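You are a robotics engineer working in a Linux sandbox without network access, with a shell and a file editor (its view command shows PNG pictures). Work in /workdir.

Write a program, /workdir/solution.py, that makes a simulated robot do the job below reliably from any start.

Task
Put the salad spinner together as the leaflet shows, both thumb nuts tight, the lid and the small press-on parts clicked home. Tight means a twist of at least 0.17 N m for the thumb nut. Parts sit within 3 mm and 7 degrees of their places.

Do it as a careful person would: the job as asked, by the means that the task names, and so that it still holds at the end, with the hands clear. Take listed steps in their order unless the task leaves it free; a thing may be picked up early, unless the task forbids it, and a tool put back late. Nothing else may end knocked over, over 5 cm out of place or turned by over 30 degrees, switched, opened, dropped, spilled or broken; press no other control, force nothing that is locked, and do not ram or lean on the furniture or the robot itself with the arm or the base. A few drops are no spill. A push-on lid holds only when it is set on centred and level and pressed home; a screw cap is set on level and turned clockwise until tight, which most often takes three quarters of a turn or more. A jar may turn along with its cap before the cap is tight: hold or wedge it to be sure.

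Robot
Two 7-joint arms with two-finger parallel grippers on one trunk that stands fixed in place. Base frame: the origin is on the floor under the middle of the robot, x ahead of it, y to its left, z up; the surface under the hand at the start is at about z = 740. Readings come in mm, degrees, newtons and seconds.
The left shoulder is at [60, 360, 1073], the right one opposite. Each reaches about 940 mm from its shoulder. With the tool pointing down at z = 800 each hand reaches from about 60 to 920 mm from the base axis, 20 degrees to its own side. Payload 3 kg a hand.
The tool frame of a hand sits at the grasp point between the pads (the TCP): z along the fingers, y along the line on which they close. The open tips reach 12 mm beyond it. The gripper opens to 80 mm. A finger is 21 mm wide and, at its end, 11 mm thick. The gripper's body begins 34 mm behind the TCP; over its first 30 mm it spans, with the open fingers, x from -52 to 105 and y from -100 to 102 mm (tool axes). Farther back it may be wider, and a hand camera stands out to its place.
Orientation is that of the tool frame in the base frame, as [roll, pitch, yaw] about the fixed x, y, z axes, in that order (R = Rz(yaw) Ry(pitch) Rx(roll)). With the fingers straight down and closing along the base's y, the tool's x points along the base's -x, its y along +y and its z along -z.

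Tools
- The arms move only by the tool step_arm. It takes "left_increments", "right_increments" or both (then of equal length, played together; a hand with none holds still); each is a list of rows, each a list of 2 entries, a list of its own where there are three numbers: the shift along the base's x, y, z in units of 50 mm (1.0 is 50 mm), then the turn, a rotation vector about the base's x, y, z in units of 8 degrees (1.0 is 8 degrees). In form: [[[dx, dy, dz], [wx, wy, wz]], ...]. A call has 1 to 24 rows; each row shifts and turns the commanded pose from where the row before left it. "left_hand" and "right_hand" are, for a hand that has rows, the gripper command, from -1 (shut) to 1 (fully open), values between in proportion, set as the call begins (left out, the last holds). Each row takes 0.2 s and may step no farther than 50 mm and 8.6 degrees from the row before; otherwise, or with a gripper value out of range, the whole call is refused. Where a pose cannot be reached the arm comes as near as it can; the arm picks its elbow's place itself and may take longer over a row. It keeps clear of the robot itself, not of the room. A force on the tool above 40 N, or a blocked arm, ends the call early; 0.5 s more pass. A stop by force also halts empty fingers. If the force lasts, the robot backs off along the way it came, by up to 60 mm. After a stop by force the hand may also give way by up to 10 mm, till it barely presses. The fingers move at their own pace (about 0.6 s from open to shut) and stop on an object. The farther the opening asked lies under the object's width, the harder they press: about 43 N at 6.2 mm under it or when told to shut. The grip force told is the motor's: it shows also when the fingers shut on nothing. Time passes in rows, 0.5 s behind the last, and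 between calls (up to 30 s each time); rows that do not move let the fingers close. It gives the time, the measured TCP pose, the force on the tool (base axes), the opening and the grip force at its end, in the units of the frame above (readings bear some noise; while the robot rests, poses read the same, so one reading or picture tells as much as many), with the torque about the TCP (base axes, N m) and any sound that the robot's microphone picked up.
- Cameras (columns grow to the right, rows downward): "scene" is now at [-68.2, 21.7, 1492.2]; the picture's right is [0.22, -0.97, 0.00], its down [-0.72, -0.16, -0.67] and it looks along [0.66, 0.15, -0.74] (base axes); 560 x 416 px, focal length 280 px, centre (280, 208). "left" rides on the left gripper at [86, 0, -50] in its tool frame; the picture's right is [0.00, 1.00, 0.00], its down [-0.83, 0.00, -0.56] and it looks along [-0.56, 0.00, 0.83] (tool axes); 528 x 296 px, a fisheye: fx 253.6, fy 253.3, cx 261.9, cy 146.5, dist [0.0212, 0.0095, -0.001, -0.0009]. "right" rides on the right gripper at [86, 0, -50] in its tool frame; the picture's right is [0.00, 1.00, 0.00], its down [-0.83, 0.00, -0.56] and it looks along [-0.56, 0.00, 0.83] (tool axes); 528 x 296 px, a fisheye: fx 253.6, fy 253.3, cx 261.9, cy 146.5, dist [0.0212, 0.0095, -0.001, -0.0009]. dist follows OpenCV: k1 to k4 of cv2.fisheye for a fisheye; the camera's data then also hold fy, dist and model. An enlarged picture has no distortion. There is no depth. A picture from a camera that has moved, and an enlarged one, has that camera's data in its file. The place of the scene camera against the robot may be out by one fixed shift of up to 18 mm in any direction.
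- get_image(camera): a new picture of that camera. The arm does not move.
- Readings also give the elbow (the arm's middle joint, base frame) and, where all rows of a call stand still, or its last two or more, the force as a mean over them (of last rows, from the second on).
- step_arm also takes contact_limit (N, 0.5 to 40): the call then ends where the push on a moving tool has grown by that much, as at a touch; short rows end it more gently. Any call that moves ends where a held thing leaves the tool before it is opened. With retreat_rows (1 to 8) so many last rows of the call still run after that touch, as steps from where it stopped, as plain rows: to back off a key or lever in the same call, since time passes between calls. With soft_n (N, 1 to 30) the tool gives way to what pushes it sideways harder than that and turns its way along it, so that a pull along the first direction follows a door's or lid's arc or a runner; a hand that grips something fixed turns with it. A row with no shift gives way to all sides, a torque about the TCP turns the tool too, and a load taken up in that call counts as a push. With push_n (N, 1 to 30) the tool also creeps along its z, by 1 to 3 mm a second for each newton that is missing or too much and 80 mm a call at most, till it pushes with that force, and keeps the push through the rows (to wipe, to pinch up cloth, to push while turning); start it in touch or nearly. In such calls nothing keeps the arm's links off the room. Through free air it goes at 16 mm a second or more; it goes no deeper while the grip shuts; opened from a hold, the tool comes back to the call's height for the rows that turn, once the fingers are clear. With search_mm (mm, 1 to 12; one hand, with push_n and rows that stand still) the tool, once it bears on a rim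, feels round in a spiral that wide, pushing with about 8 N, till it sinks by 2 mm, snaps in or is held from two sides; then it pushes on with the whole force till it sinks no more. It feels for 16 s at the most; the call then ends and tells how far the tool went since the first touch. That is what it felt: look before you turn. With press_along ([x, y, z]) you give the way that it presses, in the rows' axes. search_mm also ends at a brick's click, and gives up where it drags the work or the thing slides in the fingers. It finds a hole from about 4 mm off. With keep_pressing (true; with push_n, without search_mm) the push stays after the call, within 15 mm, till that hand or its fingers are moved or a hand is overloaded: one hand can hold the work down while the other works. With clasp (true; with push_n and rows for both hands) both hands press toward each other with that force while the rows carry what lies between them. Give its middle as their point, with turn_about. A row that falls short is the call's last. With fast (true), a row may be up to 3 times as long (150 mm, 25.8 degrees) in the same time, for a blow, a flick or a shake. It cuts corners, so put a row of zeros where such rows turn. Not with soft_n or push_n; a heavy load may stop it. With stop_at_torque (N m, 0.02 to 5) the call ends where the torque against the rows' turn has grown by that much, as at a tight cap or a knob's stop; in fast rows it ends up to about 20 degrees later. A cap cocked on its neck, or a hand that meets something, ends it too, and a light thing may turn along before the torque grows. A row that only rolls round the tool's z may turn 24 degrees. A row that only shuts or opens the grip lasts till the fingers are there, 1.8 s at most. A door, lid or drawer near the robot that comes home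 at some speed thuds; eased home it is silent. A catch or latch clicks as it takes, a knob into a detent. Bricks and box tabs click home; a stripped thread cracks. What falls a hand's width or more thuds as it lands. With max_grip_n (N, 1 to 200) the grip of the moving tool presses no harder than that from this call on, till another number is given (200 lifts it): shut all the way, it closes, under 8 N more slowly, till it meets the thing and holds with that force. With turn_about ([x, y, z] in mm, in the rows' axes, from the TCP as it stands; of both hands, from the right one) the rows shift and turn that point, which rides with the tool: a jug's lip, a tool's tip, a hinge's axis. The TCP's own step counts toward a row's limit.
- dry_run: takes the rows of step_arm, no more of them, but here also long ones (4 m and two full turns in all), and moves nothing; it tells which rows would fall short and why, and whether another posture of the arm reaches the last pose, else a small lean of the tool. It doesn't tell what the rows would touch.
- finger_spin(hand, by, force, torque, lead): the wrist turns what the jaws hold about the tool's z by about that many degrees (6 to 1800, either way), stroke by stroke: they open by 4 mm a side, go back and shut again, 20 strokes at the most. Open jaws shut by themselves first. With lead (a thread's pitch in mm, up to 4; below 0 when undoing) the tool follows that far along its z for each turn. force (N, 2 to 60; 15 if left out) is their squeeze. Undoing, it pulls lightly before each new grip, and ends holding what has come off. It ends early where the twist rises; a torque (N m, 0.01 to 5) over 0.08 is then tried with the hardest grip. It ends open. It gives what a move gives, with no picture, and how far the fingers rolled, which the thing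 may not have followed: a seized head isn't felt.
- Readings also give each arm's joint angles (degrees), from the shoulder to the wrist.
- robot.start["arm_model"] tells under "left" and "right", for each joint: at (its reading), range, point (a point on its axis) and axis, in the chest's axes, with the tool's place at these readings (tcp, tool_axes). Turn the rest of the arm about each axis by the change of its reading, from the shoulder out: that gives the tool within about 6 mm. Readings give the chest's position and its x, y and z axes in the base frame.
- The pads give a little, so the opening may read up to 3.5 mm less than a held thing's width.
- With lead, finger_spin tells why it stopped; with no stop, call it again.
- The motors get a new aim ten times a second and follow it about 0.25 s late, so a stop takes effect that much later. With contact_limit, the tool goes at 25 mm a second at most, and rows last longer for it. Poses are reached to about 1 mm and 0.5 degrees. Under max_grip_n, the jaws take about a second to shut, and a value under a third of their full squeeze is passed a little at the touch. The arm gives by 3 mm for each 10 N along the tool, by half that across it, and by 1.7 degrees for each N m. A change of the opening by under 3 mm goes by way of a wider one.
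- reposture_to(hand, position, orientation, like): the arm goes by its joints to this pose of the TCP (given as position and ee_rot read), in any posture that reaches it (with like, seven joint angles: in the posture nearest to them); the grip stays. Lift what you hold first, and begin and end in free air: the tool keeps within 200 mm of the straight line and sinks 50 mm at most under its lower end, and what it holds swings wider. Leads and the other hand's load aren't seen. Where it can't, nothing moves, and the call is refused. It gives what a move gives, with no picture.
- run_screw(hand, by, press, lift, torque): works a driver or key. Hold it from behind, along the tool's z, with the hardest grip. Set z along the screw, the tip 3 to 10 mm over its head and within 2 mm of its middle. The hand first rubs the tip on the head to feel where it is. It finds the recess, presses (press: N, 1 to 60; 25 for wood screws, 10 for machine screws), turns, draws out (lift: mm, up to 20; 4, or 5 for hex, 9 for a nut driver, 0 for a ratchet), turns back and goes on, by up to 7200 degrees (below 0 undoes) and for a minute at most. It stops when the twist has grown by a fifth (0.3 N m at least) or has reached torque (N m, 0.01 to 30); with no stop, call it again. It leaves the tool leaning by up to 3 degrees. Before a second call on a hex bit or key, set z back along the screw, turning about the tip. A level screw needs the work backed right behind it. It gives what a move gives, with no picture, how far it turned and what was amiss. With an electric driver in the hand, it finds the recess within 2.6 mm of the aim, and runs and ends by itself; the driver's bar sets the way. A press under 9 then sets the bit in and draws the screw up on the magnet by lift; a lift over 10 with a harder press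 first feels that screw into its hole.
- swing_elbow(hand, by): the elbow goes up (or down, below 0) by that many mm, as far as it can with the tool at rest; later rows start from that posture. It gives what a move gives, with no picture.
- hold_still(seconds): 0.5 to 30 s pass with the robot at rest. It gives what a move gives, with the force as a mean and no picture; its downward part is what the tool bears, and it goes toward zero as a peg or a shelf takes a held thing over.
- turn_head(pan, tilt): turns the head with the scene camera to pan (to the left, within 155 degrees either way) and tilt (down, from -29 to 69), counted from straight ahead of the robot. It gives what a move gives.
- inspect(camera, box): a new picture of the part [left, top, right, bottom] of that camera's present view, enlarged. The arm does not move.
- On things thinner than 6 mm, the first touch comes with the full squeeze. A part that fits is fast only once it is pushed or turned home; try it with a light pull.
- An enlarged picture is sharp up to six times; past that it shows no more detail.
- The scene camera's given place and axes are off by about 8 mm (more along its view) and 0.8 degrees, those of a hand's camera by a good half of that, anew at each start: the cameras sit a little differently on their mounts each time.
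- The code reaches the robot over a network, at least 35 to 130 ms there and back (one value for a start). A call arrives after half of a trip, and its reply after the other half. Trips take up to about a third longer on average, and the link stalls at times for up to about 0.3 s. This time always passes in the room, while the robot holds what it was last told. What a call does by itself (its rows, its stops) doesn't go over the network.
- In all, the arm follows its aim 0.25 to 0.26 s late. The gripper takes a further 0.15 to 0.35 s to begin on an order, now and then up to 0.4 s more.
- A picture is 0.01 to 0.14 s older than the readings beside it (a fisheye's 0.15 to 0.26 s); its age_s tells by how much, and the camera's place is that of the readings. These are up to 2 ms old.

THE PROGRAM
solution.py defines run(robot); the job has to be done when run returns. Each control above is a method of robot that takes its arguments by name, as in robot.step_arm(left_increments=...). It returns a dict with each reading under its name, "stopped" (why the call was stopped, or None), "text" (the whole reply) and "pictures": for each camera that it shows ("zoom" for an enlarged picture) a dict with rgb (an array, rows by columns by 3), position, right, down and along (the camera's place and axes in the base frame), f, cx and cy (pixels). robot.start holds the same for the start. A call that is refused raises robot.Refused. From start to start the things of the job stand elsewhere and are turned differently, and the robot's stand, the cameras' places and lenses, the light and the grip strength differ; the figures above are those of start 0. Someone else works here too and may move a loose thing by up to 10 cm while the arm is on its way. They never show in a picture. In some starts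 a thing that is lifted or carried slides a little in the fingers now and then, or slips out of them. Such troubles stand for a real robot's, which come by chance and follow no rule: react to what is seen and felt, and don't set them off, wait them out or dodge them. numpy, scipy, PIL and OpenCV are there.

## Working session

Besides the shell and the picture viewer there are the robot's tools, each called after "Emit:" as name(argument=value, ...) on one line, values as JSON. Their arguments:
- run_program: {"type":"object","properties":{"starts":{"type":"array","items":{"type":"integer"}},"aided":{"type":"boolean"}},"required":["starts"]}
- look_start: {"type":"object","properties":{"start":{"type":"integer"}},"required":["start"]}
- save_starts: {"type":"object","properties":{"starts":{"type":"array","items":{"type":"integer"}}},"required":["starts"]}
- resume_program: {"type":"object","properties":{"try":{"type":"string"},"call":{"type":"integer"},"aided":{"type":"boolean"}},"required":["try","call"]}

Start 0 reads:
clock: 0.0
left_position: [471.5, 231.9, 1062.4]
left_ee_rot: [180.0, 0.0, 180.0]
left_force: [-0.5, -0.4, 1.3]
left_moment: [-0.02, 0.0, -0.02]
left_gripper_width: 80.1
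left_finger_force: 0.2
left_joint angles: [9.9, -19.7, 7.0, 140.8, 2.8, 58.8, 15.1]
left_elbow: [30.3, 357.3, 1397.7]
right_position: [571.6, -190.5, 1069.2]
right_ee_rot: [180.0, 0.0, -180.0]
right_force: [0.0, -0.4, -0.3]
right_moment: [0.03, 0.02, 0.01]
right_gripper_width: 79.7
right_finger_force: 0.1
right_joint angles: [12.2, -1.3, 6.0, 120.4, 0.2, 60.9, 18.2]
right_elbow: [132.1, -336.4, 1392.0]
chest position: [0.0, 0.1, 1072.9]
chest axes: [[1.0, 0.0004, 0.0], [-0.0004, 1.0, 0.0], [0.0, 0.0, 1.0]]
head pan, tilt: [12.8, 47.7]
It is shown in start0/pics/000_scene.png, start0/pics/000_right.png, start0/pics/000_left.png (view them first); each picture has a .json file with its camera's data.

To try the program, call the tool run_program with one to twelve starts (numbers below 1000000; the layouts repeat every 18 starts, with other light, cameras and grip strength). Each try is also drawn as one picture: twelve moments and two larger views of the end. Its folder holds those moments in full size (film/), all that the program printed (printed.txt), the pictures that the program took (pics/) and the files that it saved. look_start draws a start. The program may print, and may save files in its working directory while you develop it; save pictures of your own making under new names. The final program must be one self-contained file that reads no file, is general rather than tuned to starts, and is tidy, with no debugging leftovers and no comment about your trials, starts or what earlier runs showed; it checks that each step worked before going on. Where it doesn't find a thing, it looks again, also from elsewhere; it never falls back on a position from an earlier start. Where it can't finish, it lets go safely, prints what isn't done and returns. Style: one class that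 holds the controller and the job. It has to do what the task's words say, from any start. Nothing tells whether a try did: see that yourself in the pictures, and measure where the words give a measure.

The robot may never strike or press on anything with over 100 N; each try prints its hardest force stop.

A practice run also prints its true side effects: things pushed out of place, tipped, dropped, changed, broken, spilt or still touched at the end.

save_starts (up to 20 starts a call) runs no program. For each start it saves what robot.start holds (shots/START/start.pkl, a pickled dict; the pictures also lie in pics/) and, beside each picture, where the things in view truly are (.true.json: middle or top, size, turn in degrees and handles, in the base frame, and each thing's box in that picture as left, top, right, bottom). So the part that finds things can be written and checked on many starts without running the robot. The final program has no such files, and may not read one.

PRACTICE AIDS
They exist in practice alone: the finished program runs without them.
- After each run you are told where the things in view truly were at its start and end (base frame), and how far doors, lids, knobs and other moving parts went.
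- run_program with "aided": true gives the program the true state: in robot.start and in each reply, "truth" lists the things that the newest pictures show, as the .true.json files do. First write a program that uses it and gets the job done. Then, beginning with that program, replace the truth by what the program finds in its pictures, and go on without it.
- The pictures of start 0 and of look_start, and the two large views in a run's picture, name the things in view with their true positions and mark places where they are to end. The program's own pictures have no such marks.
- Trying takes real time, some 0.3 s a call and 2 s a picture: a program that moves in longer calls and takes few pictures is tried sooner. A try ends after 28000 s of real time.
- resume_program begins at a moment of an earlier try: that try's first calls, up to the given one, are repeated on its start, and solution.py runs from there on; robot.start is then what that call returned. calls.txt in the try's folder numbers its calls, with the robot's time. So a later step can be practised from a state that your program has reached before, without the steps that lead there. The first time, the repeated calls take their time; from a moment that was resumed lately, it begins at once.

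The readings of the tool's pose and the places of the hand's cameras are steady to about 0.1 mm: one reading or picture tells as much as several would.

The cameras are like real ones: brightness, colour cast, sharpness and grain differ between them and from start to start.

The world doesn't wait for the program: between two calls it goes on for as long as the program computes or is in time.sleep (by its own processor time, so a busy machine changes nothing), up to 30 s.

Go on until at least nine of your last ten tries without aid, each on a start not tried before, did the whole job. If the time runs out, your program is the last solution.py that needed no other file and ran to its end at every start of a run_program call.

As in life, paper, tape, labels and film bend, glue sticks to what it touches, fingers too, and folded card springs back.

```bash
cd /workdir; ls -laR . | head -60; cat start0/pics/*.json; nproc; free -g; python3 -V; pip list 2>/dev/null
```

```text
.:
total 16
drwxr-xr-x  4 agent agent 4096 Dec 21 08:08 .
drwxr-xr-x 22 root  root  4096 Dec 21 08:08 ..
drwxr-xr-x  2 agent agent 4096 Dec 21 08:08 pics
drwxr-xr-x  3 agent agent 4096 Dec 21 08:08 start0

./pics:
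total 8
drwxr-xr-x 2 agent agent 4096 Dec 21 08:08 .
drwxr-xr-x 4 agent agent 4096 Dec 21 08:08 ..

./start0:
total 12
drwxr-xr-x 3 agent agent 4096 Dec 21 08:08 .
drwxr-xr-x 4 agent agent 4096 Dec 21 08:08 ..
drwxr-xr-x 2 agent agent 4096 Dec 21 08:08 pics

./start0/pics:
total 780
drwxr-xr-x 2 agent agent   4096 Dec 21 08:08 .
drwxr-xr-x 3 agent agent   4096 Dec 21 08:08 ..
-rw-r--r-- 1 agent agent    270 Jan  1  1970 000_left.json
-rw-r--r-- 1 agent agent 233502 Jan  1  1970 000_left.png
-rw-r--r-- 1 agent agent    271 Jan  1  1970 000_right.json
-rw-r--r-- 1 agent agent 227056 Jan  1  1970 000_right.png
-rw-r--r-- 1 agent agent    193 Jan  1  1970 000_scene.json
-rw-r--r-- 1 agent agent 308982 Jan  1  1970 000_scene.png
{"position": [385.5, 231.6, 1112.2], "right": [-0.0006, 1.0, 0.0011], "down": [0.8266, -0.0001, 0.5629], "along": [0.5629, 0.0012, -0.8266], "f": 253.6, "cx": 261.9, "cy": 146.5, "fy": 253.3, "dist": [0.0212, 0.0095, -0.001, -0.0009], "model": "fisheye", "age_s": 0.226}{"position": [486.0, -191.7, 1119.1], "right": [-0.0003, 1.0, 0.0012], "down": [0.8266, -0.0004, 0.5628], "along": [0.5628, 0.0012, -0.8266], "f": 253.6, "cx": 261.9, "cy": 146.5, "fy": 253.3, "dist": [0.0212, 0.0095, -0.001, -0.0009], "model": "fisheye", "age_s": 0.229}{"position": [-68.2, 21.7, 1492.2], "right": [0.2224, -0.975, 0.0], "down": [-0.7211, -0.1645, -0.673], "along": [0.6562, 0.1497, -0.7396], "f": 279.8, "cx": 280.0, "cy": 208.0, "age_s": 0.026}2
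               total        used        free      shared  buff/cache   available
Mem:               3           0           3           0           0           3
Swap:              0           0           0
Python 3.13.15
```

View /workdir/start0/pics/000_scene.png

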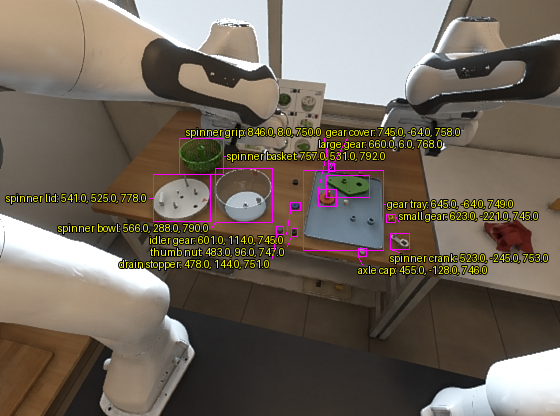

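View /workdir/start0/pics/000_right.png

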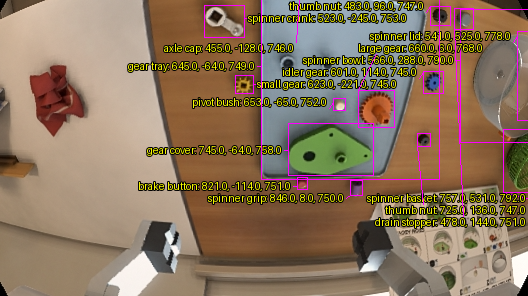

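View /workdir/start0/pics/000_left.png

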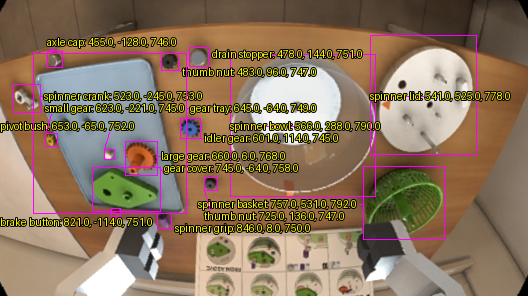

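Emit:
save_starts(starts=[0,1,2,3,4,5,6,7,8,9,10,11,12,13,14,15,16,17])

```text
shots/0: start.pkl, pics/000_scene.true.json, pics/000_right.true.json, pics/000_left.true.json
shots/1: start.pkl, pics/000_scene.true.json, pics/000_right.true.json, pics/000_left.true.json
shots/2: start.pkl, pics/000_scene.true.json, pics/000_right.true.json, pics/000_left.true.json
shots/3: start.pkl, pics/000_scene.true.json, pics/000_right.true.json, pics/000_left.true.json
shots/4: start.pkl, pics/000_scene.true.json, pics/000_right.true.json, pics/000_left.true.json
shots/5: start.pkl, pics/000_scene.true.json, pics/000_right.true.json, pics/000_left.true.json
shots/6: start.pkl, pics/000_scene.true.json, pics/000_right.true.json, pics/000_left.true.json
shots/7: start.pkl, pics/000_scene.true.json, pics/000_right.true.json, pics/000_left.true.json
shots/8: start.pkl, pics/000_scene.true.json, pics/000_right.true.json, pics/000_left.true.json
shots/9: start.pkl, pics/000_scene.true.json, pics/000_right.true.json, pics/000_left.true.json
shots/10: start.pkl, pics/000_scene.true.json, pics/000_right.true.json, pics/000_left.true.json
shots/11: start.pkl, pics/000_scene.true.json, pics/000_right.true.json, pics/000_left.true.json
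shots/12: start.pkl, pics/000_scene.true.json, pics/000_right.true.json, pics/000_left.true.json
shots/13: start.pkl, pics/000_scene.true.json, pics/000_right.true.json, pics/000_left.true.json
shots/14: start.pkl, pics/000_scene.true.json, pics/000_right.true.json, pics/000_left.true.json
shots/15: start.pkl, pics/000_scene.true.json, pics/000_right.true.json, pics/000_left.true.json
shots/16: start.pkl, pics/000_scene.true.json, pics/000_right.true.json, pics/000_left.true.json
shots/17: start.pkl, pics/000_scene.true.json, pics/000_right.true.json, pics/000_left.true.json
```

```bash
cd /workdir; cat shots/0/pics/000_scene.true.json; echo; cat shots/0/pics/000_left.true.json; echo; python3 -c "
import pickle
d=pickle.load(open('shots/0/start.pkl','rb'))
for k,v in d.items():
    if k!='pictures': print(k, v)
print({k:{kk:(vv.shape if hasattr(vv,'shape') and vv.ndim>1 else vv) for kk,vv in v.items()} for k,v in d['pictures'].items()})
"
```

```text
{"time_s": 0.0, "things": [{"name": "spinner bowl", "centre": [566.0, 288.0, 790.0], "size": [188.0, 197.0, 100.0], "yaw": 83.0, "tilt": 0, "foot_top_z": [740.0, 840.0], "box": [215, 168, 272, 222]}, {"name": "pivot bush", "centre": [653.0, -65.0, 752.0], "size": [15.0, 15.0, 16.0], "yaw": -131.0, "tilt": 0, "foot_top_z": [744.0, 760.0]}, {"name": "spinner basket", "centre": [757.0, 531.0, 792.0], "size": [165.0, 165.0, 104.0], "yaw": -91.0, "tilt": 0, "foot_top_z": [740.0, 844.0], "box": [179, 138, 223, 174]}, {"name": "small gear", "centre": [623.0, -221.0, 745.0], "size": [29.0, 28.0, 10.0], "yaw": -13.0, "tilt": 0, "foot_top_z": [740.0, 750.0], "box": [386, 214, 395, 222]}, {"name": "idler gear", "centre": [601.0, 114.0, 745.0], "size": [34.0, 34.0, 10.0], "yaw": 67.0, "tilt": 0, "foot_top_z": [740.0, 750.0], "box": [290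, 202, 300, 210]}, {"name": "large gear", "centre": [660.0, 6.0, 768.0], "size": [64.0, 64.0, 48.0], "yaw": -90.0, "tilt": 0, "foot_top_z": [744.0, 792.0], "box": [318, 189, 336, 206]}, {"name": "gear cover", "centre": [745.0, -64.0, 758.0], "size": [162.0, 105.0, 28.0], "yaw": -90.0, "tilt": 0, "foot_top_z": [744.0, 771.0], "box": [326, 175, 369, 197]}, {"name": "spinner crank", "centre": [523.0, -245.0, 753.0], "size": [59.0, 28.0, 27.0], "yaw": 53.0, "tilt": 0, "foot_top_z": [740.0, 767.0], "box": [390, 233, 409, 249]}, {"name": "spinner lid", "centre": [541.0, 525.0, 778.0], "size": [200.0, 200.0, 76.0], "yaw": 3.0, "tilt": 0, "foot_top_z": [740.0, 816.0], "box": [153, 174, 210, 221]}, {"name": "thumb nut", "centre": [725.0, 136.0, 747.0], "size": [21.0, 21.0, 14.0], "yaw": -64.0, "tilt": 0, "foot_top_z": [740.0, 754.0]}, {"name": "thumb nut", "centre": [483.0, 96.0, 747.0], "size": [21.0, 21.0, 14.0], "yaw": 175.0, "tilt": 0, "foot_top_z": [740.0, 754.0], "box": [291, 228, 297, 236]}, {"name": "brake button", "centre": [821.0, -114.0, 751.0], "size": [20.0, 20.0, 23.0], "yaw": 180.0, "tilt": 0, "foot_top_z": [740.0, 763.0]}, {"name": "drain stopper", "centre": [478.0, 144.0, 751.0], "size": [24.0, 24.0, 22.0], "yaw": 56.0, "tilt": 0, "foot_top_z": [740.0, 762.0], "box": [276, 226, 283, 234]}, {"name": "axle cap", "centre": [455.0, -128.0, 746.0], "size": [19.0, 19.0, 13.0], "yaw": 134.0, "tilt": 0, "foot_top_z": [740.0, 753.0], "box": [358, 248, 366, 256]}, {"name": "spinner grip", "centre": [846.0, 8.0, 750.0], "size": [21.0, 22.0, 30.0], "yaw": 94.0, "tilt": 90, "foot_top_z": [737.0, 764.0], "box": [328, 163, 334, 171]}, {"name": "gear tray", "centre": [645.0, -64.0, 749.0], "size": [260.0, 340.0, 18.0], "yaw": -90.0, "tilt": 0, "foot_top_z": [740.0, 758.0], "box":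 [303, 170, 383, 250]}]}
{"time_s": 0.0, "things": [{"name": "spinner bowl", "centre": [566.0, 288.0, 790.0], "size": [188.0, 197.0, 100.0], "yaw": 83.0, "tilt": 0, "foot_top_z": [740.0, 840.0], "box": [230, 54, 375, 196]}, {"name": "pivot bush", "centre": [653.0, -65.0, 752.0], "size": [15.0, 15.0, 16.0], "yaw": -131.0, "tilt": 0, "foot_top_z": [744.0, 760.0], "box": [104, 149, 114, 159]}, {"name": "spinner basket", "centre": [757.0, 531.0, 792.0], "size": [165.0, 165.0, 104.0], "yaw": -91.0, "tilt": 0, "foot_top_z": [740.0, 844.0], "box": [363, 166, 444, 239]}, {"name": "small gear", "centre": [623.0, -221.0, 745.0], "size": [29.0, 28.0, 10.0], "yaw": -13.0, "tilt": 0, "foot_top_z": [740.0, 750.0], "box": [45, 133, 57, 146]}, {"name": "idler gear", "centre": [601.0, 114.0, 745.0], "size": [34.0, 34.0, 10.0], "yaw": 67.0, "tilt": 0, "foot_top_z": [740.0, 750.0], "box": [180, 118, 200, 138]}, {"name": "large gear", "centre": [660.0, 6.0, 768.0], "size": [64.0, 64.0, 48.0], "yaw": -90.0, "tilt": 0, "foot_top_z": [744.0, 792.0], "box": [125, 141, 157, 175]}, {"name": "gear cover", "centre": [745.0, -64.0, 758.0], "size": [162.0, 105.0, 28.0], "yaw": -90.0, "tilt": 0, "foot_top_z": [744.0, 771.0], "box": [92, 167, 160, 211]}, {"name": "spinner crank", "centre": [523.0, -245.0, 753.0], "size": [59.0, 28.0, 27.0], "yaw": 53.0, "tilt": 0, "foot_top_z": [740.0, 767.0], "box": [13, 84, 40, 112]}, {"name": "spinner lid", "centre": [541.0, 525.0, 778.0], "size": [200.0, 200.0, 76.0], "yaw": 3.0, "tilt": 0, "foot_top_z": [740.0, 816.0], "box": [370, 35, 476, 154]}, {"name": "thumb nut", "centre": [725.0, 136.0, 747.0], "size": [21.0, 21.0, 14.0], "yaw": -64.0, "tilt": 0, "foot_top_z": [740.0, 754.0], "box": [204, 177, 217, 190]}, {"name": "thumb nut", "centre": [483.0, 96.0, 747.0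], "size": [21.0, 21.0, 14.0], "yaw": 175.0, "tilt": 0, "foot_top_z": [740.0, 754.0], "box": [161, 53, 178, 70]}, {"name": "brake button", "centre": [821.0, -114.0, 751.0], "size": [20.0, 20.0, 23.0], "yaw": 180.0, "tilt": 0, "foot_top_z": [740.0, 763.0], "box": [111, 208, 120, 216]}, {"name": "drain stopper", "centre": [478.0, 144.0, 751.0], "size": [24.0, 24.0, 22.0], "yaw": 56.0, "tilt": 0, "foot_top_z": [740.0, 762.0], "box": [189, 47, 208, 66]}, {"name": "axle cap", "centre": [455.0, -128.0, 746.0], "size": [19.0, 19.0, 13.0], "yaw": 134.0, "tilt": 0, "foot_top_z": [740.0, 753.0], "box": [47, 51, 62, 67]}, {"name": "spinner grip", "centre": [846.0, 8.0, 750.0], "size": [21.0, 22.0, 30.0], "yaw": 94.0, "tilt": 90, "foot_top_z": [737.0, 764.0], "box": [157, 213, 171, 228]}, {"name": "gear tray", "centre": [645.0, -64.0, 749.0], "size": [260.0, 340.0, 18.0], "yaw": -90.0, "tilt": 0, "foot_top_z": [740.0, 758.0], "box": [33, 53, 186, 213]}]}
stopped None
text clock: 0.0
left_position: [471.5, 231.9, 1062.4]
left_ee_rot: [180.0, 0.0, 180.0]
left_force: [-0.5, -0.4, 1.3]
left_moment: [-0.02, 0.0, -0.02]
left_gripper_width: 80.1
left_finger_force: 0.2
left_joint angles: [9.9, -19.7, 7.0, 140.8, 2.8, 58.8, 15.1]
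left_elbow: [30.3, 357.3, 1397.7]
right_position: [571.6, -190.5, 1069.2]
right_ee_rot: [180.0, 0.0, -180.0]
right_force: [0.0, -0.4, -0.3]
right_moment: [0.03, 0.02, 0.01]
right_gripper_width: 79.7
right_finger_force: 0.1
right_joint angles: [12.2, -1.3, 6.0, 120.4, 0.2, 60.9, 18.2]
right_elbow: [132.1, -336.4, 1392.0]
chest position: [0.0, 0.1, 1072.9]
chest axes: [[1.0, 0.0004, 0.0], [-0.0004, 1.0, 0.0], [0.0, 0.0, 1.0]]
head pan, tilt: [12.8, 47.7]
clock 0.0
left_position [471.5, 231.9, 1062.4]
left_ee_rot [180.0, 0.0, 180.0]
left_force [-0.5, -0.4, 1.3]
left_moment [-0.02, 0.0, -0.02]
left_gripper_width 80.1
left_finger_force 0.2
left_joint angles [9.9, -19.7, 7.0, 140.8, 2.8, 58.8, 15.1]
left_elbow [30.3, 357.3, 1397.7]
right_position [571.6, -190.5, 1069.2]
right_ee_rot [180.0, 0.0, -180.0]
right_force [0.0, -0.4, -0.3]
right_moment [0.03, 0.02, 0.01]
right_gripper_width 79.7
right_finger_force 0.1
right_joint angles [12.2, -1.3, 6.0, 120.4, 0.2, 60.9, 18.2]
right_elbow [132.1, -336.4, 1392.0]
chest position [0.0, 0.1, 1072.9]
chest axes [[1.0, 0.0004, 0.0], [-0.0004, 1.0, 0.0], [0.0, 0.0, 1.0]]
head pan, tilt [12.8, 47.7]
arm_model {'left': {'at': [9.92, -19.69, 7.04, 140.83, 2.77, 58.76, 15.13], 'range': [[-164.0, 164.0], [-99.0, 99.0], [-164.0, 164.0], [6.0, 174.0], [-164.0, 164.0], [-33.0, 179.0], [-209.0, 119.0]], 'point': [[60.0, 360.0, 0.0], [60.0, 360.0, 0.0], [-44.9, 378.3, 297.5], [29.3, 355.1, 325.1], [386.5, 254.5, 196.4], [386.5, 254.5, 196.4], [471.4, 231.6, 89.4]], 'axis': [[0.0, 0.0, -1.0], [0.1722, 0.9851, 0.0], [0.3319, -0.058, -0.9415], [0.2845, 0.9578, 0.0413], [-0.8254, 0.2228, 0.5187], [0.2606, 0.9654, 0.0], [0.0001, 0.0, 1.0]], 'slides': [False, False, False, False, False, False, False], 'tcp': [471.4, 231.6, -10.6], 'tool_axes': [[-1.0, -0.0005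, 0.0001], [-0.0005, 1.0, 0.0], [-0.0001, 0.0, -1.0]]}, 'right': {'at': [12.24, -1.33, 6.02, 120.4, 0.16, 60.92, 18.16], 'range': [[-164.0, 164.0], [-99.0, 99.0], [-164.0, 164.0], [6.0, 174.0], [-164.0, 164.0], [-33.0, 179.0], [-209.0, 119.0]], 'point': [[60.0, -360.0, 0.0], [60.0, -360.0, 0.0], [52.8, -361.6, 315.9], [131.1, -335.7, 317.8], [488.0, -218.3, 203.3], [488.0, -218.3, 203.3], [571.6, -190.8, 96.3]], 'axis': [[0.0, 0.0, 1.0], [-0.2119, 0.9773, 0.0], [-0.0227, -0.0049, 0.9997], [-0.3133, 0.9497, -0.0024], [0.8304, 0.2727, -0.4859], [-0.312, 0.9501, 0.0], [0.0001, 0.0, -1.0]], 'slides': [False, False, False, False, False, False, False], 'tcp': [571.7, -190.8, -3.7], 'tool_axes': [[-1.0, -0.0003, -0.0001], [-0.0003, 1.0, 0.0], [0.0001, 0.0, -1.0]]}}
{'scene': {'position': array([ -68.2,   21.7, 1492.2]), 'right': array([ 0.2224, -0.975 ,  0.    ]), 'down': array([-0.7211, -0.1645, -0.673 ]), 'along': array([ 0.6562,  0.1497, -0.7396]), 'f': 279.8, 'cx': 280.0, 'cy': 208.0, 'age_s': 0.026, 'rgb': (416, 560, 3)}, 'right': {'position': array([ 486. , -191.7, 1119.1]), 'right': array([-3.0e-04,  1.0e+00,  1.2e-03]), 'down': array([ 8.266e-01, -4.000e-04,  5.628e-01]), 'along': array([ 0.5628,  0.0012, -0.8266]), 'f': 253.6, 'cx': 261.9, 'cy': 146.5, 'fy': 253.3, 'dist': array([ 0.0212,  0.0095, -0.001 , -0.0009]), 'model': 'fisheye', 'age_s': 0.229, 'rgb': (296, 528, 3)}, 'left': {'position': array([ 385.5,  231.6, 1112.2]), 'right': array([-6.0e-04,  1.0e+00,  1.1e-03]), 'down': array([ 8.266e-01, -1.000e-04,  5.629e-01]), 'along': array([ 0.5629,  0.0012, -0.8266]), 'f': 253.6, 'cx': 261.9, 'cy': 146.5, 'fy': 253.3, 'dist': array([ 0.0212,  0.0095, -0.001 , -0.0009]), 'model': 'fisheye', 'age_s': 0.226, 'rgb': (296, 528, 3)}}
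```

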